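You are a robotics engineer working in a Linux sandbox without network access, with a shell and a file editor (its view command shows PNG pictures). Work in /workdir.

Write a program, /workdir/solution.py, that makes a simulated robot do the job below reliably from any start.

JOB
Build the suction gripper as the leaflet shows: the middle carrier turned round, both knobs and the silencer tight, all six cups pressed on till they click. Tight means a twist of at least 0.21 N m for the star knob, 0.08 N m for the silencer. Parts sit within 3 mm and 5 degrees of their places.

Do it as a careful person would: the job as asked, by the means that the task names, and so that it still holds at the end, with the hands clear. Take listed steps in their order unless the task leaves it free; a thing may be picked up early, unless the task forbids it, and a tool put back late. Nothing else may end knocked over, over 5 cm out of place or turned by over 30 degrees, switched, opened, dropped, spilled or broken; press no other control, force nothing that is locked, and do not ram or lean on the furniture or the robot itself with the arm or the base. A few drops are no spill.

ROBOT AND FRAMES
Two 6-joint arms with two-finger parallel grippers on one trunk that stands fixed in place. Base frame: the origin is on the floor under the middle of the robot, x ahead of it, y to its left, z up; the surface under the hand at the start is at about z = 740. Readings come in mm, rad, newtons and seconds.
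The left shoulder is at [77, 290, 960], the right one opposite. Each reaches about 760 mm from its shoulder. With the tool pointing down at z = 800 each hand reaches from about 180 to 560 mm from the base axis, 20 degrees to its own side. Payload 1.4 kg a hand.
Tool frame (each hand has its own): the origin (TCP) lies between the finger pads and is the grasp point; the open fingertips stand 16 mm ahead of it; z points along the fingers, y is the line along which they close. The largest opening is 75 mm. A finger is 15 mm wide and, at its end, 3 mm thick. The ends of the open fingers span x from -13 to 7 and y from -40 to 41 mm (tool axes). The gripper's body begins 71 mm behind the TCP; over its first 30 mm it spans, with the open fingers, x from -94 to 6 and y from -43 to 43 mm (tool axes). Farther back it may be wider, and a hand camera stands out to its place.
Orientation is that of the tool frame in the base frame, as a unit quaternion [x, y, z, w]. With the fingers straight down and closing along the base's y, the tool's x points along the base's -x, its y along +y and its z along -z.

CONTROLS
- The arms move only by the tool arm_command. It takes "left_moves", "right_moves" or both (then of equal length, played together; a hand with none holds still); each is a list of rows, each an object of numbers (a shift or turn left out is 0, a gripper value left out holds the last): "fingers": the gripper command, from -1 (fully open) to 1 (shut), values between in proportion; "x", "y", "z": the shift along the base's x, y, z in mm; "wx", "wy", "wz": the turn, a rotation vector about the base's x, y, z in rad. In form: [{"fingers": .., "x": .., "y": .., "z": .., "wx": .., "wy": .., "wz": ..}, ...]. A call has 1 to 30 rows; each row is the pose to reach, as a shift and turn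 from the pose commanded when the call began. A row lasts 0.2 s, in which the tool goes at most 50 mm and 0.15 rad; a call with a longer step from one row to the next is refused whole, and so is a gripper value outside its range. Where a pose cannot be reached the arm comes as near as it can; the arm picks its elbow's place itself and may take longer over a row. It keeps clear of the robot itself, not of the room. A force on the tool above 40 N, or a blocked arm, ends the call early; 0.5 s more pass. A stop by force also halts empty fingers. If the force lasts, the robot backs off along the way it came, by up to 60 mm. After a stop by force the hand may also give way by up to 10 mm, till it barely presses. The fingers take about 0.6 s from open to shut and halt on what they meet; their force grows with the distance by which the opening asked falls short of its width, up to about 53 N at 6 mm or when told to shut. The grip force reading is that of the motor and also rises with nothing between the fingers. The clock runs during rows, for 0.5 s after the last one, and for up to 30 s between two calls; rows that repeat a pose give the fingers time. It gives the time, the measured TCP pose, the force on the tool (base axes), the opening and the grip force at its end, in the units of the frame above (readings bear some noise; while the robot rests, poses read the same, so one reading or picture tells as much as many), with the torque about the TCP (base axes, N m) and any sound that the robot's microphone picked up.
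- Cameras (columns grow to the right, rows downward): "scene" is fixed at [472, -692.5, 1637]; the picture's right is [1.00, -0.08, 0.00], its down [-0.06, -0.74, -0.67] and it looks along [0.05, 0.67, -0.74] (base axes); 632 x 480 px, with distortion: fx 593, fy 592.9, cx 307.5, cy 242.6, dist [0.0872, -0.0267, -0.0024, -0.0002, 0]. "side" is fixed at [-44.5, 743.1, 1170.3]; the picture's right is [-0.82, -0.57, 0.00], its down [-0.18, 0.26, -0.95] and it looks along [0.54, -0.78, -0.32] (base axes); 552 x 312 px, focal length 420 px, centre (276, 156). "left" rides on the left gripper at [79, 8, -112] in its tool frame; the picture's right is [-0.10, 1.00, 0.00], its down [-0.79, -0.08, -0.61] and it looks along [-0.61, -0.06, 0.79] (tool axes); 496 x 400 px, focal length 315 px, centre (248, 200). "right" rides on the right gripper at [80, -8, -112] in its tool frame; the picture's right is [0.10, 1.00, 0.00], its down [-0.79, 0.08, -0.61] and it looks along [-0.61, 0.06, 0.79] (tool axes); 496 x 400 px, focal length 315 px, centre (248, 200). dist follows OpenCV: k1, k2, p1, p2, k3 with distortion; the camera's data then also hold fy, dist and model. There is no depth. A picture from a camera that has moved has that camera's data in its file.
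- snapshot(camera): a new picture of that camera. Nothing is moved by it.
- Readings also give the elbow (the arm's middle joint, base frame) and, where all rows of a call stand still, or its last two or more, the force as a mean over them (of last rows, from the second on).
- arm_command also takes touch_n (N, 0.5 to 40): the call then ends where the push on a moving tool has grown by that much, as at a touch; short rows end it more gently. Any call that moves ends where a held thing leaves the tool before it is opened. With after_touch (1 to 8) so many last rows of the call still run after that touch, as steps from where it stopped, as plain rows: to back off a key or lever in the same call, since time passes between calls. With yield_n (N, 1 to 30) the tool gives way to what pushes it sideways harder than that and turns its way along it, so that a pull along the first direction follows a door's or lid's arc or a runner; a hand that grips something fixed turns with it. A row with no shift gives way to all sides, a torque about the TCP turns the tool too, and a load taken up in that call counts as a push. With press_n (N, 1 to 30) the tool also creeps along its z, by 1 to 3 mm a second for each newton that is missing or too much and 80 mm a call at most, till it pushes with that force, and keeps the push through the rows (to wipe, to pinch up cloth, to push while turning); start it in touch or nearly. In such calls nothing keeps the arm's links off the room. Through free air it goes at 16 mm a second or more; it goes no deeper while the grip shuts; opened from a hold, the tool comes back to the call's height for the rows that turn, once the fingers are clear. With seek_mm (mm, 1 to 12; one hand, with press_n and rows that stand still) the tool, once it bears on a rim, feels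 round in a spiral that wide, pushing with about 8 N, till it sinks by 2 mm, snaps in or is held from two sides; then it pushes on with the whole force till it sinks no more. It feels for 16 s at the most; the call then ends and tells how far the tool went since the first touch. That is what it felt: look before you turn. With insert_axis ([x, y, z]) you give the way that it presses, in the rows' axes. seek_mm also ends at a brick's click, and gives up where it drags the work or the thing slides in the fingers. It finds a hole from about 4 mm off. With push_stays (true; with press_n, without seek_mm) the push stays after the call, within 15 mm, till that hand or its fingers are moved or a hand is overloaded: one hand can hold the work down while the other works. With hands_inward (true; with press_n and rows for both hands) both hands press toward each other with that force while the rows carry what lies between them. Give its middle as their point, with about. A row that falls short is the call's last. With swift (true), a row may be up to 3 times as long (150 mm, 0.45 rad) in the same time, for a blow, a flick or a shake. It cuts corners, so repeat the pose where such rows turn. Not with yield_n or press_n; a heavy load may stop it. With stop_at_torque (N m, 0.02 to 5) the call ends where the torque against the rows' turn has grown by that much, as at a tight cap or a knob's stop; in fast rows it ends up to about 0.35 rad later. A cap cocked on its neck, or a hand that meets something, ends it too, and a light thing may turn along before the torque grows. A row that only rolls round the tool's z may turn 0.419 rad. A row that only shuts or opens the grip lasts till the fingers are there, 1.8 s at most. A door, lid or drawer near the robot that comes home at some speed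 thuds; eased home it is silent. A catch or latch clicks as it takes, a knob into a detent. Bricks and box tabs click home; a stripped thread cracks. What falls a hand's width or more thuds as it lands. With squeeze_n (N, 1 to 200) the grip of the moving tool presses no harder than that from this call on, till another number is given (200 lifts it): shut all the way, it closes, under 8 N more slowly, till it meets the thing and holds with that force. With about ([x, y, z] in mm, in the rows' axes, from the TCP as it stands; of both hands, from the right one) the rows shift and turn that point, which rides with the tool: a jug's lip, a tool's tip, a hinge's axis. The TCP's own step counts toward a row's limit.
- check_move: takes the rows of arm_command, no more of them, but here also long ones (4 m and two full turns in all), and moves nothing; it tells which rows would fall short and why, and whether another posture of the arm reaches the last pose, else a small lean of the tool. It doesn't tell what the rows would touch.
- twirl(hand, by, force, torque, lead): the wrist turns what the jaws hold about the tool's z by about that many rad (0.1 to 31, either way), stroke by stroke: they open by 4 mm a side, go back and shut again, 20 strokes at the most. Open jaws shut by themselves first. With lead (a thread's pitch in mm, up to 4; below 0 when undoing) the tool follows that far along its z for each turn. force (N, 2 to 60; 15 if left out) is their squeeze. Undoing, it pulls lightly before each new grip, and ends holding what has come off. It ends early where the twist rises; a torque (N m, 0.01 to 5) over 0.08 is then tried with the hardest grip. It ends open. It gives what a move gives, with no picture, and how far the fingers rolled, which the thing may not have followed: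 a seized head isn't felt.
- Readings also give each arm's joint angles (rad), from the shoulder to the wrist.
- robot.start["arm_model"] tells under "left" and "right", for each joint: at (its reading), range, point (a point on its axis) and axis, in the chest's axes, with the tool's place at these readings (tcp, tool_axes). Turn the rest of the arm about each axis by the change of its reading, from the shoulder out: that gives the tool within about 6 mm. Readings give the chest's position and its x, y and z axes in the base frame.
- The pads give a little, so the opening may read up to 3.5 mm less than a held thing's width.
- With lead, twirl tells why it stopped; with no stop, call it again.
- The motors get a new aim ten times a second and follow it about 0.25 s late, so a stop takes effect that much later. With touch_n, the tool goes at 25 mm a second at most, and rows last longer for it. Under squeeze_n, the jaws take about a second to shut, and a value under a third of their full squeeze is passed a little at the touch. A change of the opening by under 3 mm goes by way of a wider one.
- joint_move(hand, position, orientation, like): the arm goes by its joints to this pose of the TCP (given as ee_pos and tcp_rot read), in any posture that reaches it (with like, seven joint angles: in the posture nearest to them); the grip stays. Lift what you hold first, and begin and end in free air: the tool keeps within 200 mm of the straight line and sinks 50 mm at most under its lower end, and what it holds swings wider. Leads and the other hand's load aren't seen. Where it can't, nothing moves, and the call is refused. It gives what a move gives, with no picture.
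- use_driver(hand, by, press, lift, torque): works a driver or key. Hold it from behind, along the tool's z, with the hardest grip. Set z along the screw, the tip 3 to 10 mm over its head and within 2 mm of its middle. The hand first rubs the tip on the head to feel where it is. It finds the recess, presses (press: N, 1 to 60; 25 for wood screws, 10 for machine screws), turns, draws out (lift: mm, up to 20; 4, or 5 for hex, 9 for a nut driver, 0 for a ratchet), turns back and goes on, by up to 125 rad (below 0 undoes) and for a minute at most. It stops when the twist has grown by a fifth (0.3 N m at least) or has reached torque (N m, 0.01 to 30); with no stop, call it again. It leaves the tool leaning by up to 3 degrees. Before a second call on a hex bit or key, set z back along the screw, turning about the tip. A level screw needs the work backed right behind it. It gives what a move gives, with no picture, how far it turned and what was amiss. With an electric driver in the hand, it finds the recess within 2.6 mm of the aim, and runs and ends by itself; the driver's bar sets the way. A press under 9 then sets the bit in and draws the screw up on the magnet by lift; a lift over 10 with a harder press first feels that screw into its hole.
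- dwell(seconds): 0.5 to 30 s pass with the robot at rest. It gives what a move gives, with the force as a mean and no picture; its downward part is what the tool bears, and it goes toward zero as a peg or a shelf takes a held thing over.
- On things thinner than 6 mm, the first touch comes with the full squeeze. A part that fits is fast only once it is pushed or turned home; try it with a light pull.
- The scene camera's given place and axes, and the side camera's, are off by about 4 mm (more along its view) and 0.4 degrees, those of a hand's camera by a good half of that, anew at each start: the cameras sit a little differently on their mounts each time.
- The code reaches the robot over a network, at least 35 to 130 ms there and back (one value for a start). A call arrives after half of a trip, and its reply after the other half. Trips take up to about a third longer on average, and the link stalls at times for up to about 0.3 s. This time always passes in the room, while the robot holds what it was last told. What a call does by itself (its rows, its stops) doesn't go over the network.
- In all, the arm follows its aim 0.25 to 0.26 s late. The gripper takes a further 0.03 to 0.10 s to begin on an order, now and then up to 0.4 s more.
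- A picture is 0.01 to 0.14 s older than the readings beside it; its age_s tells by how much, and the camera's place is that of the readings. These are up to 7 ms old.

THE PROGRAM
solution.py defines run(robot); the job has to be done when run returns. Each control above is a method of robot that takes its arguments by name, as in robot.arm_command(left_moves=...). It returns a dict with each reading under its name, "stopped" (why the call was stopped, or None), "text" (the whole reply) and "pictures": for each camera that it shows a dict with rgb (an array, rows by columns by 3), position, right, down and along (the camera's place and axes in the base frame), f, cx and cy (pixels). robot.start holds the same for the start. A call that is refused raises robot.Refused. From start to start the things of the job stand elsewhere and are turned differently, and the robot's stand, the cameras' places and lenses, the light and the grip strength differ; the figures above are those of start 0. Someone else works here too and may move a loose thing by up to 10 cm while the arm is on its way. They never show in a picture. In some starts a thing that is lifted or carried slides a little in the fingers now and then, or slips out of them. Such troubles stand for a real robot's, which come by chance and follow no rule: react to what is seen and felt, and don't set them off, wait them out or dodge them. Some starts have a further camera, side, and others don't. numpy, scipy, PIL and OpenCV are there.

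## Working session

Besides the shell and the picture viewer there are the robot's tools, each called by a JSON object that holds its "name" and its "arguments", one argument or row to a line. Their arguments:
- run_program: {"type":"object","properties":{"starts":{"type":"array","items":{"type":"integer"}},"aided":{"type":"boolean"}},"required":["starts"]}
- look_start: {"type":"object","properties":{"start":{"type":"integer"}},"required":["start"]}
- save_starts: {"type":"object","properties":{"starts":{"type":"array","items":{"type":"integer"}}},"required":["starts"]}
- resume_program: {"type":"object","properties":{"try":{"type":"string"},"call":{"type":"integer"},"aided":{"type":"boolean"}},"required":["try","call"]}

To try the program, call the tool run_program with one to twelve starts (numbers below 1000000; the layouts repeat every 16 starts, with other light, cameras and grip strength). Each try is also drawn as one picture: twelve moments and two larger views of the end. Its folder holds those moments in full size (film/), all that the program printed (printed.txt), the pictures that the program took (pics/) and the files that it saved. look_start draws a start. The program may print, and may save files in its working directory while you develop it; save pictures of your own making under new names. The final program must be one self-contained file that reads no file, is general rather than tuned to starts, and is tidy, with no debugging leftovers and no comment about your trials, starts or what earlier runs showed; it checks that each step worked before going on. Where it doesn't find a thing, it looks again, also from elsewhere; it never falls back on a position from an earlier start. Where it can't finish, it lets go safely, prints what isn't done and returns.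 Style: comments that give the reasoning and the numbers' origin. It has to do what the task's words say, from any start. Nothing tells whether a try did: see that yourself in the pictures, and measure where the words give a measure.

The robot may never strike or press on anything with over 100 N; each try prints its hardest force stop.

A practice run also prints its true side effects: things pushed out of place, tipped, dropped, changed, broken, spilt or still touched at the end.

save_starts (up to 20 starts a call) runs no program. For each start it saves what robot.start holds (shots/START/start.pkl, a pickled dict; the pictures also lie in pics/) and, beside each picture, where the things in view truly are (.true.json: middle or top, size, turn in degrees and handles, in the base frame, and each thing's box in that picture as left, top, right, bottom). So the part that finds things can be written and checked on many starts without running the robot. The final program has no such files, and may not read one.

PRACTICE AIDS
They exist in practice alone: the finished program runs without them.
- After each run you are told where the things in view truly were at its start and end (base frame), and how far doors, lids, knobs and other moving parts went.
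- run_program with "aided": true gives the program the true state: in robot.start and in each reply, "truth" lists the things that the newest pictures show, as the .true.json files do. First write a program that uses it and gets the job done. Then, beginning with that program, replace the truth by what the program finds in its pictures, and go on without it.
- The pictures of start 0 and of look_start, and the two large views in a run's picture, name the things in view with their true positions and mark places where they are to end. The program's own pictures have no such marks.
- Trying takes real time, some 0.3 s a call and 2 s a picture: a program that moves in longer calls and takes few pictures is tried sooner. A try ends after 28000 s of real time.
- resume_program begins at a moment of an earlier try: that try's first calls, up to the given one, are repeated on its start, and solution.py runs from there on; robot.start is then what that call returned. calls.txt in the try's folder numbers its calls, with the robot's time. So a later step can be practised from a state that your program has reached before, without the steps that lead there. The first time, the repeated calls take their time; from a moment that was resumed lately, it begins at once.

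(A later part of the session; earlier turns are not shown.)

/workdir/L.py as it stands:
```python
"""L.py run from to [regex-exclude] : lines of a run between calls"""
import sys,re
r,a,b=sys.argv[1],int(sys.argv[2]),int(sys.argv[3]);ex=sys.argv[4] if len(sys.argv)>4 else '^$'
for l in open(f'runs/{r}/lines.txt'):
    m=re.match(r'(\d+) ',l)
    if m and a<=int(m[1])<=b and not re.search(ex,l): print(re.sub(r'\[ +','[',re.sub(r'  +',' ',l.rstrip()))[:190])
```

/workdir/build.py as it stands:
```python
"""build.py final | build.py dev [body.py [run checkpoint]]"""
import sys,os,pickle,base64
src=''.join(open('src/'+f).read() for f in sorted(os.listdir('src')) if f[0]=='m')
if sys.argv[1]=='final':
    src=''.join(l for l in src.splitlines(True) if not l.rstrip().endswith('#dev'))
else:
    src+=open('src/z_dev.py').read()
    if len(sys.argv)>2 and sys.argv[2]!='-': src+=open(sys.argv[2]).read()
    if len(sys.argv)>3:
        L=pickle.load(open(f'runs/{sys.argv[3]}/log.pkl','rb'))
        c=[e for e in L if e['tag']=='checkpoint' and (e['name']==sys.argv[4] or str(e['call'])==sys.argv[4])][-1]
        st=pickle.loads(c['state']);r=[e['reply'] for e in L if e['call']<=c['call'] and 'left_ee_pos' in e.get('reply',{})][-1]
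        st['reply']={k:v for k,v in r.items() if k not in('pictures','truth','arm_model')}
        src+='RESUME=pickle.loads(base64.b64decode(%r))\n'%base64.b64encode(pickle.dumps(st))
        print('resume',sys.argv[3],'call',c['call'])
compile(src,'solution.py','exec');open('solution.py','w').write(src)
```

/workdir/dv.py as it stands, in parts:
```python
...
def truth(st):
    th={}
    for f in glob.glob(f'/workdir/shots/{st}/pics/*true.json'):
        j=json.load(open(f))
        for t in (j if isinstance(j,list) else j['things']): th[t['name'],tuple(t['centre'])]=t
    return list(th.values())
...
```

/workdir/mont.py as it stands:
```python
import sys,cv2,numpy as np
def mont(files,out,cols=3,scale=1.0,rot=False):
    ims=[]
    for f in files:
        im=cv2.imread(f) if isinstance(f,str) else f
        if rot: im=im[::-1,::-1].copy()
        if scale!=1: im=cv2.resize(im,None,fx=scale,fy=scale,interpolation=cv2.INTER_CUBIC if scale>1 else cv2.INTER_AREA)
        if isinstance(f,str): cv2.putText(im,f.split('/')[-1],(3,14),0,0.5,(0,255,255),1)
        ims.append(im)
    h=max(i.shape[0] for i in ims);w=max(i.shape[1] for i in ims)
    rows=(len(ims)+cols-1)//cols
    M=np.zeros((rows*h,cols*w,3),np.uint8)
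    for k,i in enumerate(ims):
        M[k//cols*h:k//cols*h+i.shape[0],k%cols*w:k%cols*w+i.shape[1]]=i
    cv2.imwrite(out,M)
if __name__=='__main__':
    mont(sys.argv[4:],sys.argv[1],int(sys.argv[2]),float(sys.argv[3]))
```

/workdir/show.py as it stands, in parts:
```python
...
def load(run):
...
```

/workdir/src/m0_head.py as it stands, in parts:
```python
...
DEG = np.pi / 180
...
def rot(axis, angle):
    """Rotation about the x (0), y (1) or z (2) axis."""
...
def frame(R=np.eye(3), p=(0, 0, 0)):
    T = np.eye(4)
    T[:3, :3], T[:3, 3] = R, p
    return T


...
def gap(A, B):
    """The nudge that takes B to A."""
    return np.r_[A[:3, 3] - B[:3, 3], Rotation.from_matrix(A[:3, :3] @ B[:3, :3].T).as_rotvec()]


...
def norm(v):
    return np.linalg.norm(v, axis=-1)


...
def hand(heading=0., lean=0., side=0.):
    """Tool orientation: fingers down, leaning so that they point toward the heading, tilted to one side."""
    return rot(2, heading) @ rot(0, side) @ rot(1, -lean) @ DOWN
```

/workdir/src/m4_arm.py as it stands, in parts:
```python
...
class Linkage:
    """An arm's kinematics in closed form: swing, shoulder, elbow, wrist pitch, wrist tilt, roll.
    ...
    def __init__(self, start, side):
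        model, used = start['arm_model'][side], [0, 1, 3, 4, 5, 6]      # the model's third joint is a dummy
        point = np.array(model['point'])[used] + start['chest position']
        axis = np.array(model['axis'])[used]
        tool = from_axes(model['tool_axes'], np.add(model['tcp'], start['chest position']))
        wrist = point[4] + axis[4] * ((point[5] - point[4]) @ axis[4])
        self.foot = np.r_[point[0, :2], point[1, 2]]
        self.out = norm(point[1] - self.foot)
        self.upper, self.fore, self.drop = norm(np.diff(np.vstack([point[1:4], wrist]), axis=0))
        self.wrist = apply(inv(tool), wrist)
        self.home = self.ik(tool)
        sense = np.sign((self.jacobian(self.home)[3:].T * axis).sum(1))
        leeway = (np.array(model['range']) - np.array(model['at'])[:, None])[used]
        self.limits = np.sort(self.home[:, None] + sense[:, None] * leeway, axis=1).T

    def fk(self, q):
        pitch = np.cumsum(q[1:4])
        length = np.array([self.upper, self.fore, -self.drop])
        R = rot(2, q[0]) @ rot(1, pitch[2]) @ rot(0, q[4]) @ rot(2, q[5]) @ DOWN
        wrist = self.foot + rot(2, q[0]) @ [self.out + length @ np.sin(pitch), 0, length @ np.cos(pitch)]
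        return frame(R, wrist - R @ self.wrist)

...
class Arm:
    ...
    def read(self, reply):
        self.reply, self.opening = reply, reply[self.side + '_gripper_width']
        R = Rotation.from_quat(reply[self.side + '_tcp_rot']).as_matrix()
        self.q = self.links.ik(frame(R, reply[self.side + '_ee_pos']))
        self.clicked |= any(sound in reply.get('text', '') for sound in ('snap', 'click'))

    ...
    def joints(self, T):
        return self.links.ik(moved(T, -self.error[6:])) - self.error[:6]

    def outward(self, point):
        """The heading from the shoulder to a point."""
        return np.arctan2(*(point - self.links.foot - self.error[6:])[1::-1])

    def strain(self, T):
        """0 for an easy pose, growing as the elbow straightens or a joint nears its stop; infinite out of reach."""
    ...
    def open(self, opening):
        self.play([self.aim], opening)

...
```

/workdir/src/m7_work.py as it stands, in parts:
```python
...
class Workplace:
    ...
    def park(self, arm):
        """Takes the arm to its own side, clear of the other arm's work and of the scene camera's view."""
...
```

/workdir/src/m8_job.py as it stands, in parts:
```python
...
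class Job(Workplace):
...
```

View /workdir/v/a.png

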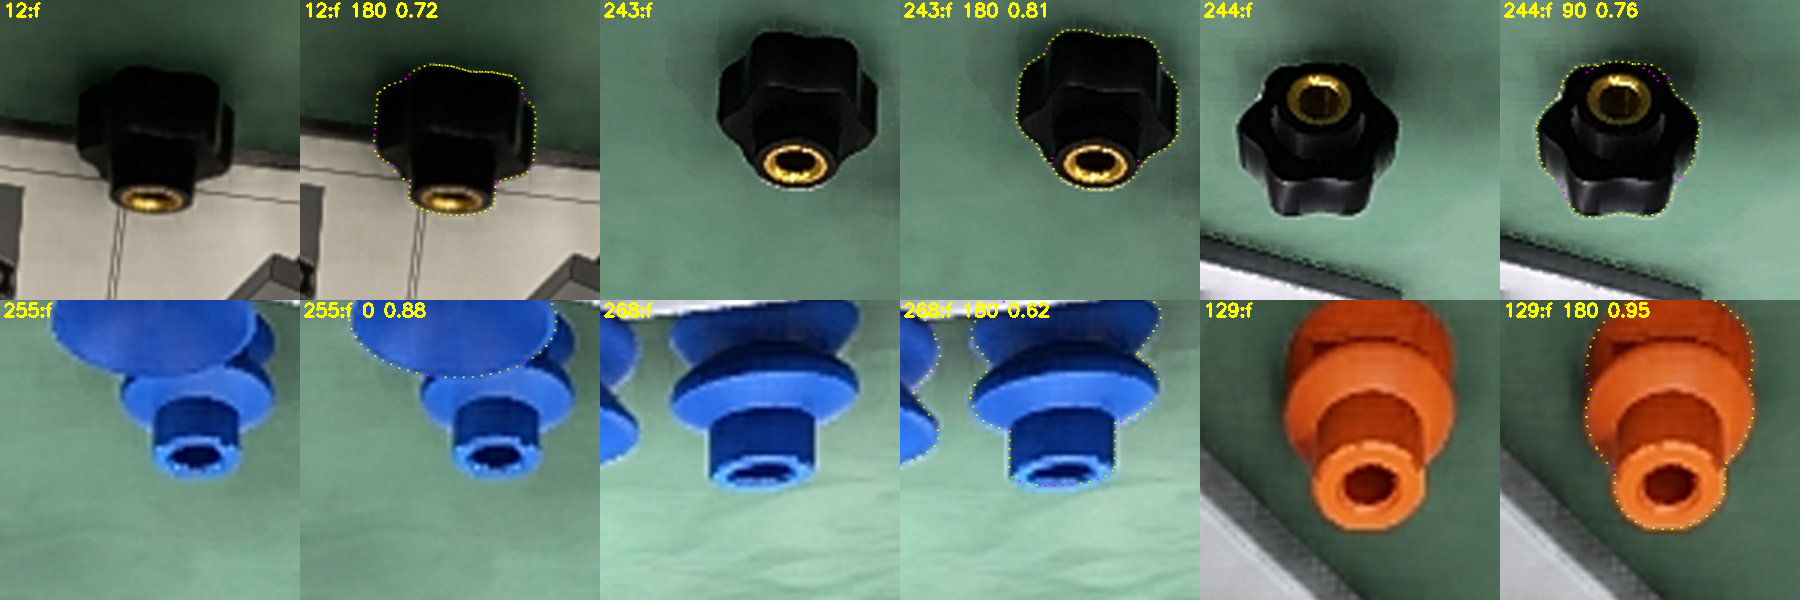

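```bash
cd /workdir && export OMP_NUM_THREADS=1 && cat sl.py | head -30; python3 - <<'E'
from dv import *
for st in (100,101,102):
    T=truth(st)
    print([ (t['name'],t['centre'],t['size'],t['yaw'],t.get('foot_top_z')) for t in T if t['name'] in('peg board',)], [t['centre'][:2] for t in T if 'suction cup' in t['name']])
print({t['name'] for t in T})
E
ls runs | tr '\n' ' ' | cut -c1-1500; ls runs/016_start10; grep -l "not where it was" runs/0{09,1[0-7]}*/lines.txt
```

```text
"""sl.py runs : what happened around each 'left the tool' stop"""
from e3 import *
for run in sys.argv[1:]:
    L=load(run);calls=[e for e in L if e['tag']=='call']
    for i,e in enumerate(calls):
        if 'left the tool' in str(e['reply'].get('stopped')):
            s='left' if 'left_moves' in e['kw'] else 'right';print(run,e['call'],[x['name'] for x in L if x['tag']=='checkpoint' and x['call']<=e['call']][-1])
            for x in calls[i-4:i+3]:
                r=x['reply'];k=x['kw'].get(s+'_moves',[]);extra=[l for l in r.get('text','').split('\n') if l and not l.startswith(('left_','right_','chest','clock')) and 'allow a turn' not in l]
                print('   ',x['call'],x['name'],len(k),r.get('clock'),r.get(s+'_ee_pos'),r.get(s+'_gripper_width'),r.get(s+'_finger_force'),extra if x['name']!='snapshot' else '')
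            nm=[NAME[x['items'][0][0]] for x in L if x['tag']=='in hand' and x['call']<e['call']][-1]
            for x in (([y for y in calls[:i] if y['name']=='snapshot'][-1]),[y for y in calls[i:] if y['name']=='snapshot'][0]):
                print('   ',x['call'],[(t['centre'],t['yaw'],t['tilt']) for t in x['reply']['truth'] if t['name']==nm])
[('peg board', [404.0, -206.0, 748.0], [144.0, 92.0, 16.0], -53.0, [740.0, 756.0])] [[396.0, -155.0], [358.0, -184.0], [423.0, -192.0], [384.0, -220.0], [450.0, -228.0], [411.0, -256.0]]
[] [[518.0, -112.0], [474.0, -94.0], [501.0, -154.0], [457.0, -136.0], [484.0, -196.0], [440.0, -177.0]]
[('peg board', [426.0, -136.0, 748.0], [144.0, 92.0, 16.0], -95.0, [740.0, 756.0])] [[454.0, -93.0], [407.0, -89.0], [450.0, -138.0], [402.0, -134.0], [446.0, -183.0], [398.0, -179.0]]
{'small suction cup', 'peg board', 'star knob', 'clamp bar', 'silencer', 'cup carrier', 'large suction cup'}
002_start0 003_start0 004_start0 004_start1 004_start2 005_start0 006_start0 006_start1 007_start0 007_start2 008_start0 008_start2 008_start9 009_start9 010_start9 011_start9 012_start9 013_start9 014_start9 015_start0 015_start1 015_start2 015_start3 015_start4 015_start5 016_start10 016_start11 016_start12 016_start13 016_start14 016_start15 016_start17 016_start21 016_start6 016_start7 016_start8 016_start9 018_start102 018_start104 018_start107 018_start11 018_start112 018_start21 
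calls.txt
film
film.png
lines.txt
log.pkl
pics
printed.txt
solution.py
runs/015_start0/lines.txt
runs/015_start1/lines.txt
runs/015_start3/lines.txt
runs/015_start4/lines.txt
runs/015_start5/lines.txt
runs/016_start15/lines.txt
runs/016_start17/lines.txt
runs/016_start7/lines.txt
runs/016_start8/lines.txt
runs/016_start9/lines.txt
```

```bash
cd /workdir && export OMP_NUM_THREADS=1 && for r in $(grep -l "not where it was" runs/01[56]*/lines.txt); do echo $r $(grep -c SETBACK $r) $(grep SETBACK $r | cut -c1-70 | tr '\n' '|' | cut -c1-300); done; python3 - <<'E'
from dv import *
import glob
for f in sorted(glob.glob('runs/01[568]_*/log.pkl')):
    L=pickle.load(open(f,'rb'));last={};out=[]
    for e in L:
        tr=e.get('reply',{}).get('truth',[])
        for t in tr:
            if t['name']=='peg board':
                if last and norm(np.subtract(last['centre'],t['centre']))>2: out.append((e['call'],last['centre'],t['centre']))
                last=t
    if out: print(f,out)
E
```

```text
runs/015_start0/lines.txt 2 58 SETBACK why=the cup carrier is not where it was|578 SETBACK why=the silencer is not seen in its place|
runs/015_start1/lines.txt 5 273 SETBACK why=the star knob is not where it was|280 SETBACK why=the star knob is not where it was|287 SETBACK why=the star knob is not where it was|294 SETBACK why=the star knob is not where it was|301 SETBACK why=the star knob is not where it was|
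runs/015_start3/lines.txt 5 283 SETBACK why=the star knob is not where it was|398 SETBACK why=the left knob does not go on|1029 SETBACK why=the left large cup does not go on|1160 SETBACK why=the middle large cup does not go on|1278 SETBACK why=the middle large cup does not go on|
runs/015_start4/lines.txt 4 260 SETBACK why=the star knob is not made out in the fingers|517 SETBACK why=the right arm was stopped: stopped in row 29 (right h|905 SETBACK why=the middle large cup does not go on|918 SETBACK why=the large suction cup is not where it was|
runs/015_start5/lines.txt 7 306 SETBACK why=the star knob is not where it was|862 SETBACK why=the left large cup does not go on|965 SETBACK why=the large suction cup is not where it was|972 SETBACK why=the large suction cup is not where it was|979 SETBACK why=the large suction cup is not where it was|986 SETBACK why=the
runs/016_start15/lines.txt 5 37 SETBACK why=the left arm was stopped: stopped in row 7 (left hand)|830 SETBACK why=the small suction cup is not where it was|838 SETBACK why=the small suction cup is not where it was|845 SETBACK why=the small suction cup is not where it was|883 SETBACK why=the small suction cup is not where
runs/016_start17/lines.txt 2 144 SETBACK why=the clamp bar is not where it was|182 SETBACK why=the star knob is not where it was|
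runs/016_start7/lines.txt 1 278 SETBACK why=the star knob is not where it was|
runs/016_start8/lines.txt 1 148 SETBACK why=the star knob is not where it was|
runs/016_start9/lines.txt 1 139 SETBACK why=the clamp bar is not where it was|
runs/016_start15/log.pkl [(758, [398.0, -157.0, 748.0], [396.0, -156.0, 748.0])]
```

```bash
cd /workdir && export OMP_NUM_THREADS=1 && grep -H SETBACK runs/018_*/lines.txt | grep -v "not where" | cut -c6-130 | uniq -f1 -c; for x in $(grep -H "have missed" runs/018_*/lines.txt | sed 's/runs.//; s/.lines.txt:/:/; s/ .*//' | head -5); do r=${x%:*}; c=${x#*:}; echo "-- $x"; python3 L.py $r $((c-9)) $c 'survey'; done
```

```text
      2 018_start102/lines.txt:155 SETBACK  why=the fingers have missed the star knob
      5 018_start104/lines.txt:170 SETBACK  why=neither hand gets a view of the star knob
      1 018_start104/lines.txt:379 SETBACK  why=no small suction cup is within reach
      2 018_start107/lines.txt:361 SETBACK  why=the fingers have missed the small suction cup
      4 018_start11/lines.txt:285 SETBACK  why=no large suction cup is within reach
      5 018_start11/lines.txt:361 SETBACK  why=no small suction cup is within reach
      1 018_start112/lines.txt:223 SETBACK  why=the star knob does not get back on its feet
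      6 018_start21/lines.txt:296 SETBACK  why=no large suction cup is within reach
-- 018_start102:155
147 inspect (0.00 0 0.57) (0.00 0 0.47) ways=up F4
147 plan direct=3.92 take=[1.3 0. ] final=3.89
147 plan side=right at=[339.9 -243.9] lean=45.00 tilt=0.00 along=0 spot=False
148 >> None | right hand out of reach, approached as far as the arm can: row 7 (row 7: the arm would meet the robot's body; short by 7.0 mm and 0.122 rad)
149 sight (0.75 123 0.46) (0.74 120 0.45) gap=[3.5 -1. -0.6 -0.1 -0.1 -1. ]
150 >> None | right hand out of reach, approached as far as the arm can: row 3 (row 3: the arm would meet the robot's body; short by 5.0 mm and 0.035 rad)
151 sight (0.72 121 0.44) (0.71 120 0.43) gap=[0.3 -0.5 0.1 0. -0.1 -0.1]
152 >> None | right hand out of reach, approached as far as the arm can: row 1 (row 1: the arm would meet the robot's body; short by 8.0 mm and 0.017 rad)
153 >> None | right hand out of reach, approached as far as the arm can: row 1 (row 1: the arm would meet the robot's body; short by 8.0 mm and 0.017 rad)
154 >> None | right hand out of reach, approached as far as the arm can: row 1 (row 1: the arm would meet the robot's body; short by 8.0 mm and 0.017 rad)
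154 taking miss=[-47.3 5.8 52.7 1.4 15.1 17.3]
155 grip width=0.10 force=39.70
155 SETBACK why=the fingers have missed the star knob
-- 018_start102:226
218 inspect (0.00 0 0.50) ways=F3
218 plan direct=1.50 take=[1.7 0.4] final=0.53
218 plan side=right at=[290. -81.1] lean=25.00 tilt=0.00 along=0 spot=False
220 sight (0.69 105 0.42) (0.73 113 0.40) gap=[-0.6 -1.5 1.4 -0.1 2.1 -0. ]
221 >> None | right hand out of reach, approached as far as the arm can: row 4 (row 4: the arm would meet the robot's body; short by 7.0 mm and 0.017 rad)
222 sight (0.71 118 0.40) (0.65 108 0.37) gap=[-0.1 -0.3 0.7 0.5 -1. 0.5]
223 >> None | right hand out of reach, approached as far as the arm can: row 1 (row 1: the arm would meet the robot's body; short by 14.0 mm and 0.017 rad)
224 >> None | right hand out of reach, approached as far as the arm can: row 1 (row 1: the arm would meet the robot's body; short by 4.0 mm and 0.017 rad)
225 >> None | right hand out of reach, approached as far as the arm can: row 1 (row 1: the arm would meet the robot's body; short by 4.0 mm and 0.017 rad)
225 taking miss=[-20. -3.1 32.6 -1.4 0.7 -0.5]
226 grip width=0.10 force=44.90
226 SETBACK why=the fingers have missed the star knob
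-- 018_start107:361
353 >> None | left hand out of reach, approached as far as the arm can: row 27 (row 27: the arm would meet the robot's body; short by 4.0 mm and 0.0 rad)
354 >> None | left hand out of reach, approached as far as the arm can: row 1 (row 1: the arm would meet the robot's body; short by 15.0 mm and 0.035 rad)
355 sight (0.98 88 0.98) gap=[2.8 0.1 6.3 0.1 -0. -3.1]
356 >> None | left hand out of reach, approached as far as the arm can: row 1 (row 1: the arm would meet the robot's body; short by 8.0 mm and 0.017 rad)
357 sight (0.97 87 0.97) gap=[-0.2 -0.1 0.1 -0. -0. -1.9]
358 >> None | left hand out of reach, approached as far as the arm can: row 3 (row 3: the arm would meet the robot's body; short by 4.0 mm and 0.0 rad)
359 >> None | left hand out of reach, approached as far as the arm can: row 3 (row 3: the arm would meet the robot's body; short by 9.0 mm and 0.017 rad)
360 >> None | left hand out of reach, approached as far as the arm can: row 3 (row 3: the arm would meet the robot's body; short by 11.0 mm and 0.017 rad)
360 taking miss=[7.3 16.8 40.5 1.6 4.2 1.2]
361 grip width=0.00 force=44.70
361 SETBACK why=the fingers have missed the small suction cup
-- 018_start107:384
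375 inspect (0.00 0 0.95) (0.00 0 0.91) (0.00 0 0.79) (0.00 0 0.58) (0.00 0 0.40) ways=F13 up up F11 F12
375 plan direct=9.31 take=[0.6 4.3] final=6.08
375 plan side=right at=[314.7 -100.8] lean=45.00 tilt=0.00 along=0 spot=False
377 >> None | right hand out of reach, approached as far as the arm can: row 20 (row 20: the arm would meet the robot's body; short by 10.0 mm and 0.035 rad)
378 sight (0.89 63 0.89) gap=[-1.6 1.3 -3.5 -0.1 -0. 7. ]
379 >> None | right hand out of reach, approached as far as the arm can: row 1 (row 1: the arm would meet the robot's body; short by 12.0 mm and 0.035 rad)
380 sight (0.90 63 0.90) gap=[0.5 0.3 -0.5 0.1 0. -2.9]
381 >> None | right hand out of reach, approached as far as the arm can: row 1 (row 1: the arm would meet the robot's body; short by 3.0 mm and 0.017 rad)
382 >> None | right hand out of reach, approached as far as the arm can: row 1 (row 1: the arm would meet the robot's body; short by 9.0 mm and 0.017 rad)
383 >> None | right hand out of reach, approached as far as the arm can: row 1 (row 1: the arm would meet the robot's body; short by 9.0 mm and 0.017 rad)
383 taking miss=[-0.6 -64.8 68.7 -8.5 5. -4.9]
384 grip width=0.00 force=44.30
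384 SETBACK why=the fingers have missed the small suction cup
```

```bash
cd /workdir && export OMP_NUM_THREADS=1 && grep -c "robot's body" runs/01[568]*/lines.txt | grep -v ':0'; grep -h "out of reach" runs/01[568]*/lines.txt | sed 's/.*(row [0-9]*: //; s/;.*//' | sort | uniq -c; cat > bchk.py <<'E'
def body(robot):
    job = Job(robot); rng = np.random.default_rng(int(abs(robot.start['left_ee_pos'][0]) * 10)); out = []
    for arm in job.arms: job.park(arm)
    raw = robot.robot
    while len(out) < 700:
        arm = job.arms[rng.integers(2)]; s = 1 if arm.side == 'left' else -1
        p = np.array([rng.uniform(230, 480), s * rng.uniform(-150, 450), rng.uniform(750, 900)])
        T = frame(hand(arm.outward(p) + rng.normal() * .7, rng.uniform(-10, 75) * DEG, rng.normal() * .15), p)
        if arm.strain(T) == np.inf: continue
        q = arm.joints(T); start = arm.links.fk(arm.aim)
        moves = [dict(zip(('x', 'y', 'z', 'wx', 'wy', 'wz'), gap(arm.links.fk(x), start).tolist())) for x in np.linspace(arm.aim, q, 4)[1:]]
        try: r = raw.check_move(**{arm.side + '_moves': moves})
        except raw.Refused as e: r = dict(text='refused ' + str(e))
        out.append((arm.side, q, T, r.get('text')))
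    print({k: str(v)[:300] for k, v in r.items()})
    pickle.dump(out, open('chk.pkl', 'wb'))
E
python3 build.py dev bchk.py
```

```text
runs/018_start102/lines.txt:11
runs/018_start104/lines.txt:1
runs/018_start107/lines.txt:11
runs/018_start11/lines.txt:1
runs/018_start112/lines.txt:4
      8 joint 4 at its end (1 is at the shoulder)
     28 the arm would meet the robot's body
```

{"name": "run_program", "arguments": {
  "starts": [102,107,11],
  "aided": true
}}

```text
start 102: the program ran to its end; ended at 59 s after 702 calls; force stops 0; side effects: none; picture: runs/019_start102/film.png
truly, at the start (base frame, mm): cup carrier middle [429.0, 187.0, 766.0], turned 35.0 degrees; cup carrier middle [413.0, 264.0, 766.0], turned -6.0 degrees; cup carrier middle [514.0, 383.0, 766.0], turned 7.0 degrees; clamp bar middle [586.0, 222.0, 746.0], turned -88.0 degrees; large suction cup middle [454.0, -93.0, 762.0], turned -95.0 degrees; small suction cup middle [407.0, -89.0, 759.0], turned -95.0 degrees; large suction cup middle [450.0, -138.0, 762.0], turned -95.0 degrees; small suction cup middle [402.0, -134.0, 759.0], turned -95.0 degrees; large suction cup middle [446.0, -183.0, 762.0], turned -95.0 degrees; small suction cup middle [398.0, -179.0, 759.0], turned -95.0 degrees; star knob middle [612.0, -65.0, 751.0], turned -104.0 degrees; star knob middle [532.0, -179.0, 751.0], turned -56.0 degrees; silencer middle [553.0, -311.0, 762.0], turned -74.0 degrees; peg board middle [426.0, -136.0, 748.0], turned -95.0 degrees
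truly, at the end (base frame, mm): cup carrier middle [429.0, 187.0, 766.0], turned 35.0 degrees; cup carrier middle [413.0, 264.0, 766.0], turned -6.0 degrees; cup carrier middle [514.0, 383.0, 766.0], turned 7.0 degrees; clamp bar middle [586.0, 222.0, 746.0], turned -88.0 degrees; large suction cup middle [454.0, -93.0, 762.0], turned -95.0 degrees; small suction cup middle [407.0, -89.0, 759.0], turned -95.0 degrees; large suction cup middle [450.0, -138.0, 762.0], turned -95.0 degrees; small suction cup middle [402.0, -134.0, 759.0], turned -95.0 degrees; large suction cup middle [446.0, -183.0, 762.0], turned -95.0 degrees; small suction cup middle [398.0, -179.0, 759.0], turned -95.0 degrees; star knob middle [612.0, -65.0, 751.0], turned -104.0 degrees; star knob middle [532.0, -179.0, 751.0], turned -56.0 degrees; silencer middle [553.0, -311.0, 762.0], turned -74.0 degrees; peg board middle [426.0, -136.0, 748.0], turned -95.0 degrees
{'stopped': 'None', 'text': 'every row is in reach', 'every row is in reach': '', 'truth': "[{'name': 'cup carrier', 'centre': [429.0, 187.0, 766.0], 'size': [100.0, 22.0, 51.0], 'yaw': 35.0, 'tilt': 0, 'foot_top_z': [740.0, 791.0]}, {'name': 'cup carrier', 'centre': [413.0, 264.0, 766.0], 'size': [100.0, 22.0, 51.0], 'yaw': -6.0, 'tilt': 0, 'foot_top_z': [740.0, 791.0]}, {'name': 'cup car", 'pictures': '{}'}
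calls 2 real 95 s

start 107: the program ran to its end; ended at 35 s after 702 calls; force stops 0; side effects: none; picture: runs/019_start107/film.png
truly, at the start (base frame, mm): cup carrier middle [441.0, 198.0, 766.0], turned -21.0 degrees; cup carrier middle [484.0, 263.0, 766.0], turned 2.0 degrees; cup carrier middle [394.0, 352.0, 766.0], turned 35.0 degrees; clamp bar middle [595.0, 237.0, 746.0], turned -108.0 degrees; large suction cup middle [408.0, -90.0, 762.0], turned -97.0 degrees; small suction cup middle [361.0, -83.0, 759.0], turned -97.0 degrees; large suction cup middle [403.0, -134.0, 762.0], turned -97.0 degrees; small suction cup middle [355.0, -128.0, 759.0], turned -97.0 degrees; large suction cup middle [397.0, -179.0, 762.0], turned -97.0 degrees; small suction cup middle [349.0, -173.0, 759.0], turned -97.0 degrees; star knob middle [561.0, -131.0, 751.0], turned -65.0 degrees; star knob middle [590.0, -207.0, 751.0], turned -62.0 degrees; silencer middle [541.0, -343.0, 762.0], turned -108.0 degrees; peg board middle [379.0, -131.0, 748.0], turned -97.0 degrees
truly, at the end (base frame, mm): cup carrier middle [441.0, 198.0, 766.0], turned -21.0 degrees; cup carrier middle [484.0, 263.0, 766.0], turned 2.0 degrees; cup carrier middle [394.0, 352.0, 766.0], turned 35.0 degrees; clamp bar middle [595.0, 237.0, 746.0], turned -108.0 degrees; large suction cup middle [408.0, -90.0, 762.0], turned -97.0 degrees; small suction cup middle [361.0, -83.0, 759.0], turned -97.0 degrees; large suction cup middle [403.0, -134.0, 762.0], turned -97.0 degrees; small suction cup middle [355.0, -128.0, 759.0], turned -97.0 degrees; large suction cup middle [397.0, -179.0, 762.0], turned -97.0 degrees; small suction cup middle [349.0, -173.0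, 759.0], turned -97.0 degrees; star knob middle [561.0, -131.0, 751.0], turned -65.0 degrees; star knob middle [590.0, -207.0, 751.0], turned -62.0 degrees; silencer middle [541.0, -343.0, 762.0], turned -108.0 degrees; peg board middle [379.0, -131.0, 748.0], turned -97.0 degrees
{'stopped': 'None', 'text': 'every row is in reach', 'every row is in reach': '', 'truth': "[{'name': 'cup carrier', 'centre': [441.0, 198.0, 766.0], 'size': [100.0, 22.0, 51.0], 'yaw': -21.0, 'tilt': 0, 'foot_top_z': [740.0, 791.0]}, {'name': 'cup carrier', 'centre': [484.0, 263.0, 766.0], 'size': [100.0, 22.0, 51.0], 'yaw': 2.0, 'tilt': 0, 'foot_top_z': [740.0, 791.0]}, {'name': 'cup car", 'pictures': '{}'}
calls 2 real 87 s

start 11: the program ran to its end; ended at 48 s after 702 calls; force stops 0; side effects: none; picture: runs/019_start11/film.png
truly, at the start (base frame, mm): cup carrier middle [441.0, 198.0, 766.0], turned -21.0 degrees; cup carrier middle [484.0, 263.0, 766.0], turned 2.0 degrees; cup carrier middle [394.0, 352.0, 766.0], turned 35.0 degrees; clamp bar middle [595.0, 237.0, 746.0], turned -108.0 degrees; large suction cup middle [408.0, -90.0, 762.0], turned -97.0 degrees; small suction cup middle [361.0, -83.0, 759.0], turned -97.0 degrees; large suction cup middle [403.0, -134.0, 762.0], turned -97.0 degrees; small suction cup middle [355.0, -128.0, 759.0], turned -97.0 degrees; large suction cup middle [397.0, -179.0, 762.0], turned -97.0 degrees; small suction cup middle [349.0, -173.0, 759.0], turned -97.0 degrees; star knob middle [561.0, -131.0, 751.0], turned -65.0 degrees; star knob middle [590.0, -207.0, 751.0], turned -62.0 degrees; silencer middle [541.0, -343.0, 762.0], turned -108.0 degrees; peg board middle [379.0, -131.0, 748.0], turned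 -97.0 degrees
truly, at the end (base frame, mm): cup carrier middle [441.0, 198.0, 766.0], turned -21.0 degrees; cup carrier middle [484.0, 263.0, 766.0], turned 2.0 degrees; cup carrier middle [394.0, 352.0, 766.0], turned 35.0 degrees; clamp bar middle [595.0, 237.0, 746.0], turned -108.0 degrees; large suction cup middle [408.0, -90.0, 762.0], turned -97.0 degrees; small suction cup middle [361.0, -83.0, 759.0], turned -97.0 degrees; large suction cup middle [403.0, -134.0, 762.0], turned -97.0 degrees; small suction cup middle [355.0, -128.0, 759.0], turned -97.0 degrees; large suction cup middle [397.0, -179.0, 762.0], turned -97.0 degrees; small suction cup middle [349.0, -173.0, 759.0], turned -97.0 degrees; star knob middle [561.0, -131.0, 751.0], turned -65.0 degrees; star knob middle [590.0, -207.0, 751.0], turned -62.0 degrees; silencer middle [541.0, -343.0, 762.0], turned -108.0 degrees; peg board middle [379.0, -131.0, 748.0], turned -97.0 degrees
{'stopped': 'None', 'text': "right hand would fall short: row 3 (row 3: the arm would meet the robot's body; short by 80.0 mm and 0.175 rad; no clear posture reaches the last pose from here; it does with the tool turned by [-0.192, 0.471, 0.105] rad about the base axes)", 'right hand would fall short': "row 3 (row 3: the arm would meet the robot's body; short by 80.0 mm and 0.175 rad; no clear posture reaches the last pose from here; it does with the tool turned by [-0.192, 0.471, 0.105] rad about the base axes)", 'truth': "[{'name': 'cup carrier', 'centre': [441.0, 198.0, 766.0], 'size': [100.0, 22.0, 51.0], 'yaw': -21.0, 'tilt': 0, 'foot_top_z': [740.0, 791.0]}, {'name': 'cup carrier', 'centre': [484.0, 263.0, 766.0], 'size': [100.0, 22.0, 51.0], 'yaw': 2.0, 'tilt': 0, 'foot_top_z': [740.0, 791.0]}, {'name': 'cup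 car", 'pictures': '{}'}
calls 2 real 90 s
```

```bash
cd /workdir && export OMP_NUM_THREADS=1 && cat > w6.py <<'E'
from dv import *
import re,collections
ims=[];A=[]
for st in (102,107,11):
    L=pickle.load(open(f'runs/019_start{st}/log.pkl','rb'));s0=L[0]['reply'];K={s:Linkage(s0,s) for s in('left','right')}
    D=pickle.load(open(f'runs/019_start{st}/chk.pkl','rb'))
    print(st,s0['chest position'],collections.Counter(re.sub(r'.*?\(row \d+: |;.*','',t)[:50] for *_,t in D))
    for side,q,T,t in D:
        k=K[side];pitch=np.cumsum(q[1:4]);l=np.array([k.upper,k.fore,-k.drop])
        P=[k.foot+rot(2,q[0])@[k.out+l[:n]@np.sin(pitch[:n]),0,l[:n]@np.cos(pitch[:n])] for n in(1,2,3)]
        bad='row 3: the arm would meet' in t or ('body' in t and 'row 3' in t)
        A.append((st,side,q,T,np.array(P),bad,t))
print(k.foot,k.out,k.upper,k.fore,k.drop,k.wrist,k.limits)
pickle.dump(A,open('w6.pkl','wb'))
def plot(f,xr,yr,title):
    im=np.full((450,600,3),255,np.uint8)
    for a in sorted(A,key=lambda a:-a[5]):
        x,y=f(a);cv2.circle(im,(int((x-xr[0])/(xr[1]-xr[0])*600),int(450-(y-yr[0])/(yr[1]-yr[0])*450)),2,(0,0,255) if a[5] else (0,160,0),-1)
    cv2.putText(im,'%s x%s y%s'%(title,xr,yr),(3,14),0,.5,(0,0,0),1);return im
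sg=lambda a:1 if a[1]=='left' else -1
ims=[plot(lambda a:a[4][2][[0,2]],(0,450),(750,1150),'wrist x z'),plot(lambda a:a[4][1][[0,2]],(0,450),(750,1150),'pitch joint x z'),
 plot(lambda a:(a[4][2][0],a[4][2][1]*sg(a)),(0,450),(-200,550),'wrist x y'),
 plot(lambda a:(a[2][2],a[2][3]),(.4,3),(-3.5,0),'q2 q3'),plot(lambda a:(a[2][2],a[2][1]),(.4,3),(-1,2),'q2 q1'),
 plot(lambda a:(norm(a[4][2][:2]-[77,290*sg(a)]),a[4][2][2]),(0,450),(750,1150),'wrist r z')]
mont(ims,'v/a.png',3)
E
python3 w6.py
```

```text
102 [-0.1, -0.0, 959.9] Counter({'every row is in reach': 648, "the arm would meet the robot's body": 52})
107 [-0.1, -0.0, 959.9] Counter({'every row is in reach': 649, "the arm would meet the robot's body": 51})
11 [0.0, 0.1, 960.0] Counter({'every row is in reach': 658, "the arm would meet the robot's body": 42})
[  60.  -299.9  960. ] 19.99049774267764 263.99714013602494 252.2928655352743 74.02742740553228 [ -44.1    0.  -166.3] [[-2.6 -1.5 -0.2 -4.4 -1.5 -2.1]
 [ 3.   2.1  2.8 -1.4  1.5  2.1]]
```

View /workdir/v/a.png

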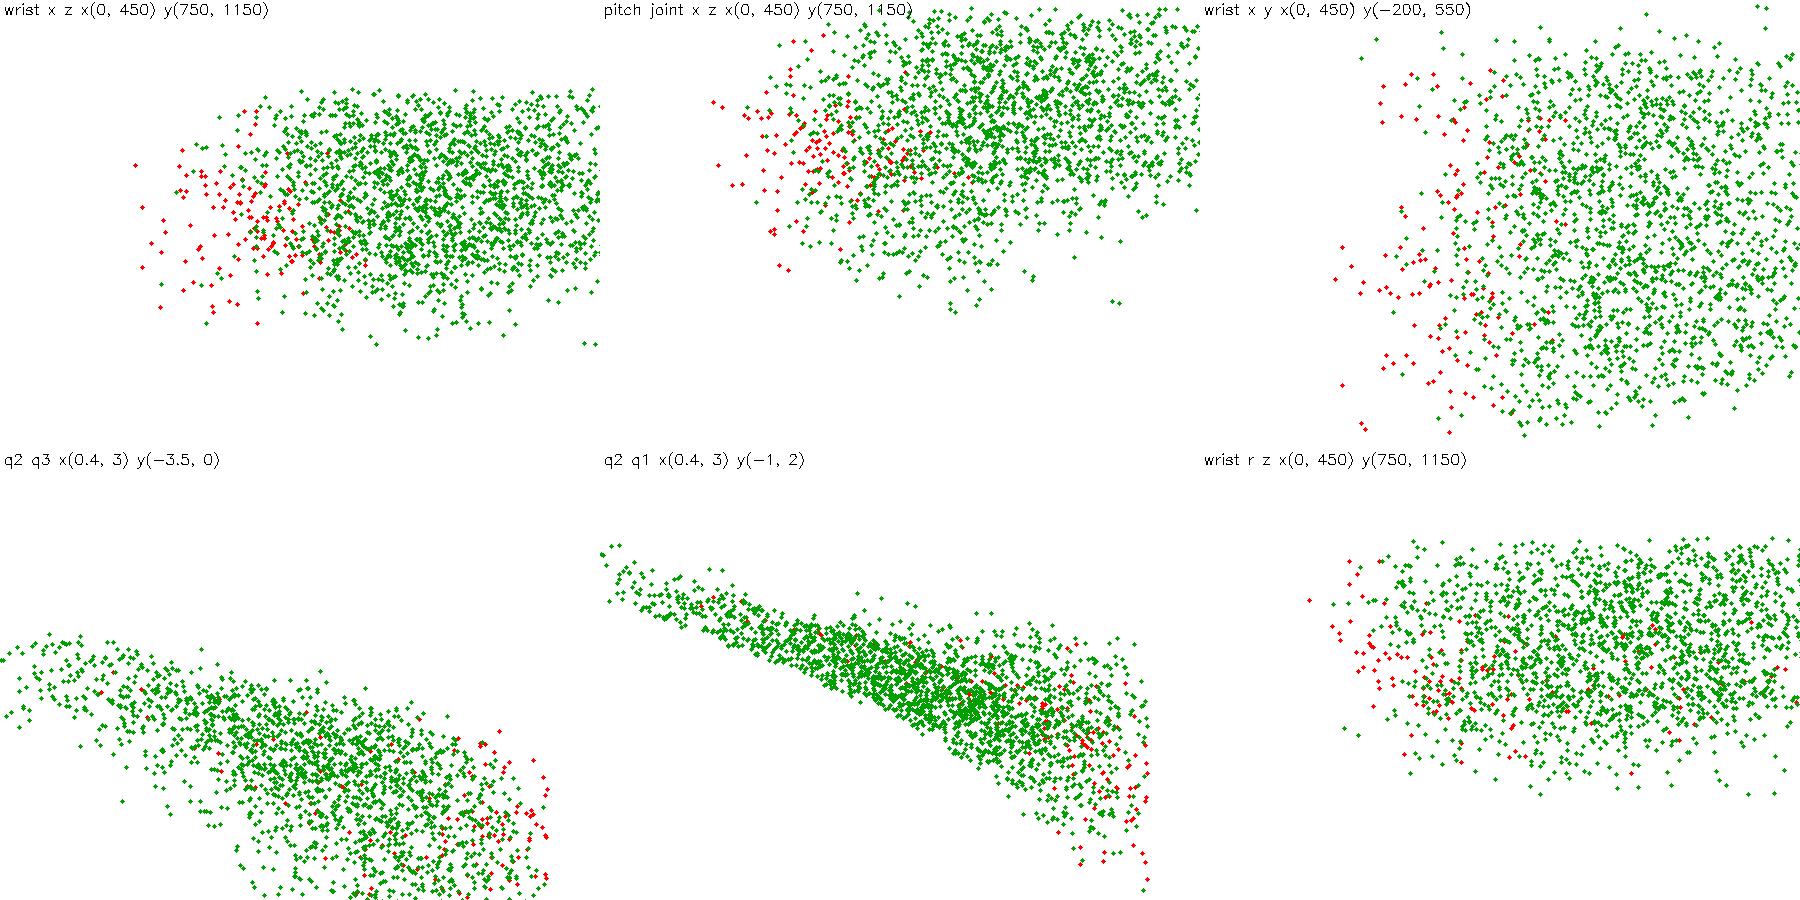

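```bash
cd /workdir && export OMP_NUM_THREADS=1 && cat > w7.py <<'E'
from dv import *
from scipy.optimize import minimize
A=pickle.load(open('w6.pkl','rb'));bad=np.array([a[5] for a in A])
T=np.array([a[3] for a in A]);P=np.array([a[4] for a in A]);S=np.array([1 if a[1]=='left' else -1 for a in A])
def pt(p): return T[:,:3,:3]@p+T[:,:3,3]
def d(X,x0,z0): a=X[:,0]-x0;b=X[:,2]-z0;return np.hypot(np.maximum(a,0),np.maximum(b,0))+np.minimum(np.maximum(a,b),0)
def clear(v):
    x0,z0,r1,r2,r3,r4=v[:6]
    return np.min([d(P[:,2],x0,z0)-r1,d(P[:,1],x0,z0)-r2,d(pt(v[6:9]),x0,z0)-r3,d(pt(v[9:12]),x0,z0)-r4],0)
def loss(v): return np.logaddexp(0,np.where(bad,1,-1)*clear(v)/5).sum()
best=min((minimize(loss,np.array([130,z,50,50,40,40,-60,0,-90,-44,0,-200.])+np.random.default_rng(k).normal(size=12)*15,method='Powell') for k,z in enumerate((880,920,960,1000))),key=lambda r:r.fun)
c=clear(best.x);print(best.fun,best.x,(c[bad]>0).sum(),(c[~bad]<0).sum(),np.sort(c[bad])[-15:])
for i in np.argsort(-c*bad)[:12]: print(A[i][0],A[i][1],T[i,:3,3],T[i,:3,2]*100,P[i,2],A[i][2],c[i].round(),A[i][6][62:125])
E
python3 w7.py
```

```text
144.27323692371175 [ 161.   869.7   34.2  -72.8   67.5    4.3   -9.5   -2.5  -31.    93.     3.6 -128.4] 23 14 [ 4.1  4.3  5.2  5.2  7.1  7.1  9.8 11.4 12.5 14.1 14.8 17.9 20.8 26.2 26.4]
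107 right [ 252.2 -322.8  891.2] [ 52.8 -47.2 -70.6] [ 191.5 -259.9 1039.5] [ 0.3 -0.7  2.5 -2.3 -0.6 -0.7] 26.0 the robot's body; short by 41.0 mm and 0.367 rad; another postu
11 left [260.5 283.8 874.8] [ 63.9   4.  -76.8] [ 188.   273.9 1030.6] [-0.2 -0.7  2.6 -2.5  0.2  0.1] 26.0 he robot's body; short by 58.0 mm and 0.244 rad; no clear postu
102 left [241.9 254.1 889.1] [ 52.1  17.7 -83.5] [ 192.7  221.6 1050.8] [-0.5 -0.6  2.4 -2.2  0.4  0.4] 21.0 he robot's body; short by 47.0 mm and 0.175 rad; no clear postu
102 left [255.6 352.8 849.5] [ 39.9  85.9 -32. ] [193.  223.6 944.4] [-0.5  0.   2.5 -2.3  1.2  1.9] 18.0 he robot's body; short by 14.0 mm and 0.506 rad; another postur
107 right [ 234.1 -375.7  894. ] [ 40.5 -48.1 -77.8] [ 183.6 -325.7 1050.7] [-0.2 -0.8  2.5 -2.3 -0.4 -0.7] 15.0 the robot's body; short by 34.0 mm and 0.384 rad; another postu
11 left [246.5 140.5 767.6] [-12.9 -65.2 -74.8] [240.2 225.7 916.9] [-0.4  0.2  2.5 -2.9 -0.7 -1.9] 14.0 he robot's body; short by 28.0 mm and 0.175 rad; no clear postu
11 right [ 238.7 -322.3  841.7] [ 21.6 -10.7 -97.1] [ 245.5 -309.  1013.2] [-0.  -0.3  2.4 -2.3 -0.1 -0.1] 13.0 the robot's body; short by 25.0 mm and 0.035 rad; no clear post
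11 right [ 244.9 -271.3  845.1] [ 39.8  -1.3 -91.7] [ 215.3 -287.3 1013.8] [ 0.1 -0.5  2.5 -2.4 -0.  -0.5] 11.0 the robot's body; short by 56.0 mm and 0.157 rad; another postu
107 left [241.4  18.8 765.1] [-10.  -76.6 -63.5] [239.8 122.  902.7] [-0.8  0.4  2.4 -3.4 -0.7 -1. ] 10.0 he robot's body; short by 17.0 mm and 0.07 rad; no clear postur
11 left [280.6 350.3 765.3] [ 31.5  34.1 -88.6] [259.2 317.5 932.8] [ 0.1  0.1  2.5 -3.   0.3  0.5] 7.0 he robot's body; short by 21.0 mm and 0.087 rad; no clear postu
102 left [305.4 336.6 790.2] [ 54.1  30.  -78.6] [244.7 305.3 948.2] [ 0.  -0.   2.6 -3.2  0.3  0.4] 7.0 he robot's body; short by 10.0 mm and 0.052 rad; no clear postu
107 left [256.1 345.4 892. ] [ 85.4  -0.6 -52. ] [ 137.   346.5 1016.1] [ 0.5 -1.2  2.8 -2.5 -0.5 -0.3] 5.0 he robot's body; short by 35.0 mm and 0.244 rad; no clear postu
```

View /workdir/start0/pics/000_side.png

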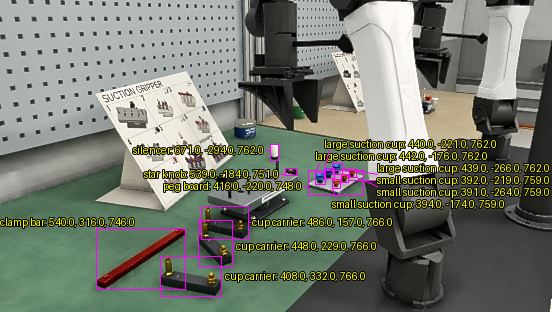

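```bash
cd /workdir && export OMP_NUM_THREADS=1 && cat > w7.py <<'E'
from dv import *
from scipy.optimize import minimize
A=pickle.load(open('w6.pkl','rb'));bad=np.array([a[5] for a in A])
T=np.array([a[3] for a in A]);P=np.array([a[4] for a in A]);S=np.array([1 if a[1]=='left' else -1 for a in A]);Q=np.array([a[2] for a in A])
def pt(p): return T[:,:3,:3]@p+T[:,:3,3]
def d(X,x0,z0): a=X[:,0]-x0;b=X[:,2]-z0;return np.hypot(np.maximum(a,0),np.maximum(b,0))+np.minimum(np.maximum(a,b),0)
F=np.c_[60+20*np.cos(Q[:,0]),300*S+20*np.sin(Q[:,0]),960+0*S]
def seg(X,a,b): u=b-a;s=np.clip(((X-a)*u).sum(1)/(u*u).sum(1),0,1);return norm(X-a-s[:,None]*u)
cam=pt([90,0,-120.])
def parts(v):
    x0,z0,r1,r2,r3,r4,r5=v
    return np.array([d(P[:,2],x0,z0)-r1,d(cam,x0,z0)-r2,seg(cam,F,P[:,0])-r3,d(pt([0,0,-40.]),x0,z0)-r4,seg(cam,F,F-[0,0,100])-r5])
def loss(v): return np.logaddexp(0,np.where(bad,1,-1)*parts(v).min(0)/5).sum()
best=min((minimize(loss,np.array([150,z,40,20,60,50,60.]),method='Powell') for k,z in enumerate((860,880,900))),key=lambda r:r.fun)
c=parts(best.x).min(0);print(best.fun,best.x,(c[bad]>0).sum(),(c[~bad]<0).sum(),np.sort(c[bad])[-15:],np.bincount(parts(best.x).argmin(0)[bad]))
for i in np.argsort(-c*bad)[:6]: print(A[i][0],A[i][1],T[i,:3,3],T[i,:3,2]*100,cam[i],A[i][2],c[i].round(),A[i][6][62:125])
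for x in range(150,260,10): print(x,(bad&(cam[:,0]>x)).sum(),(~bad&(cam[:,0]<x)).sum(),end=' | ')
E
python3 w7.py
```

```text
137.24941138424293 [154.6 848.3  47.9  18.9 -66.3  67.9  56.8] 16 14 [ 0.4  0.8  1.1  1.9  3.   6.   7.3  7.6  7.9 13.6 18.2 22.9 23.8 28.9 29.2] [  2 119   0  10  10]
11 left [246.5 140.5 767.6] [-12.9 -65.2 -74.8] [318.8 266.2 806.1] [-0.4  0.2  2.5 -2.9 -0.7 -1.9] 29.0 he robot's body; short by 28.0 mm and 0.175 rad; no clear postu
107 right [ 234.1 -375.7  894. ] [ 40.5 -48.1 -77.8] [ 150.9 -256.6  931.3] [-0.2 -0.8  2.5 -2.3 -0.4 -0.7] 29.0 the robot's body; short by 34.0 mm and 0.384 rad; another postu
107 right [ 252.2 -322.8  891.2] [ 52.8 -47.2 -70.6] [ 133.  -234.2  912.9] [ 0.3 -0.7  2.5 -2.3 -0.6 -0.7] 24.0 the robot's body; short by 41.0 mm and 0.367 rad; another postu
107 left [241.4  18.8 765.1] [-10.  -76.6 -63.5] [290.7 160.1 775.9] [-0.8  0.4  2.4 -3.4 -0.7 -1. ] 23.0 he robot's body; short by 17.0 mm and 0.07 rad; no clear postur
102 left [255.6 352.8 849.5] [ 39.9  85.9 -32. ] [199.9 221.6 802.8] [-0.5  0.   2.5 -2.3  1.2  1.9] 18.0 he robot's body; short by 14.0 mm and 0.506 rad; another postur
11 right [ 244.9 -271.3  845.1] [ 39.8  -1.3 -91.7] [ 122.2 -232.4  922. ] [ 0.1 -0.5  2.5 -2.4 -0.  -0.5] 14.0 the robot's body; short by 56.0 mm and 0.157 rad; another postu
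150 61 72 | 160 42 93 | 170 26 126 | 180 10 163 | 190 6 232 | 200 4 302 | 210 3 366 | 220 3 443 | 230 3 514 | 240 3 605 | 250 3 703 | 
```

```bash
cd /workdir && export OMP_NUM_THREADS=1 && cat > w8.py <<'E'
exec(open('w7.py').read().split('def parts')[0])
for x0,z0,rs,el in [(155,860,(30,50,75),2.45),(155,880,(35,55,80),2.45),(155,880,(35,55,80),2.4),(160,880,(30,50,80),2.4),(160,880,(40,60,90),2.4)]:
    c=np.min([d(pt(p),x0,z0)-r for p,r in zip(([90,0,-120.],[-44,0,-166.],[0,0,-40.]),rs)],0);no=(c<0)|(Q[:,2]>el)
    print(x0,z0,rs,el,'missed',(bad&~no).sum(),'needless',(~bad&no).sum(),'of',len(bad),bad.sum())
for i in np.nonzero(bad&~no)[0]: print(T[i,:3,3],cam[i],Q[i])
for p in ([90,0,-120.],[-44,0,-166.],[0,0,-40.]): print(np.sort(d(pt(p),160,880)[~bad])[:10])
E
python3 w8.py
```

```text
155 860 (30, 50, 75) 2.45 missed 5 needless 231 of 2100 141
155 880 (35, 55, 80) 2.45 missed 1 needless 284 of 2100 141
155 880 (35, 55, 80) 2.4 missed 1 needless 326 of 2100 141
160 880 (30, 50, 80) 2.4 missed 1 needless 344 of 2100 141
160 880 (40, 60, 90) 2.4 missed 0 needless 402 of 2100 141
[-51.3 -39.4 -38.7 -37.2 -34.7 -12.2  -9.2  -8.4  -8.3  -7.9]
[-4.7 15.7 16.5 22.8 26.7 34.6 34.9 43.4 44.7 48.9]
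[47.  48.  54.3 55.7 56.  57.7 57.9 59.7 60.3 62.7]
```

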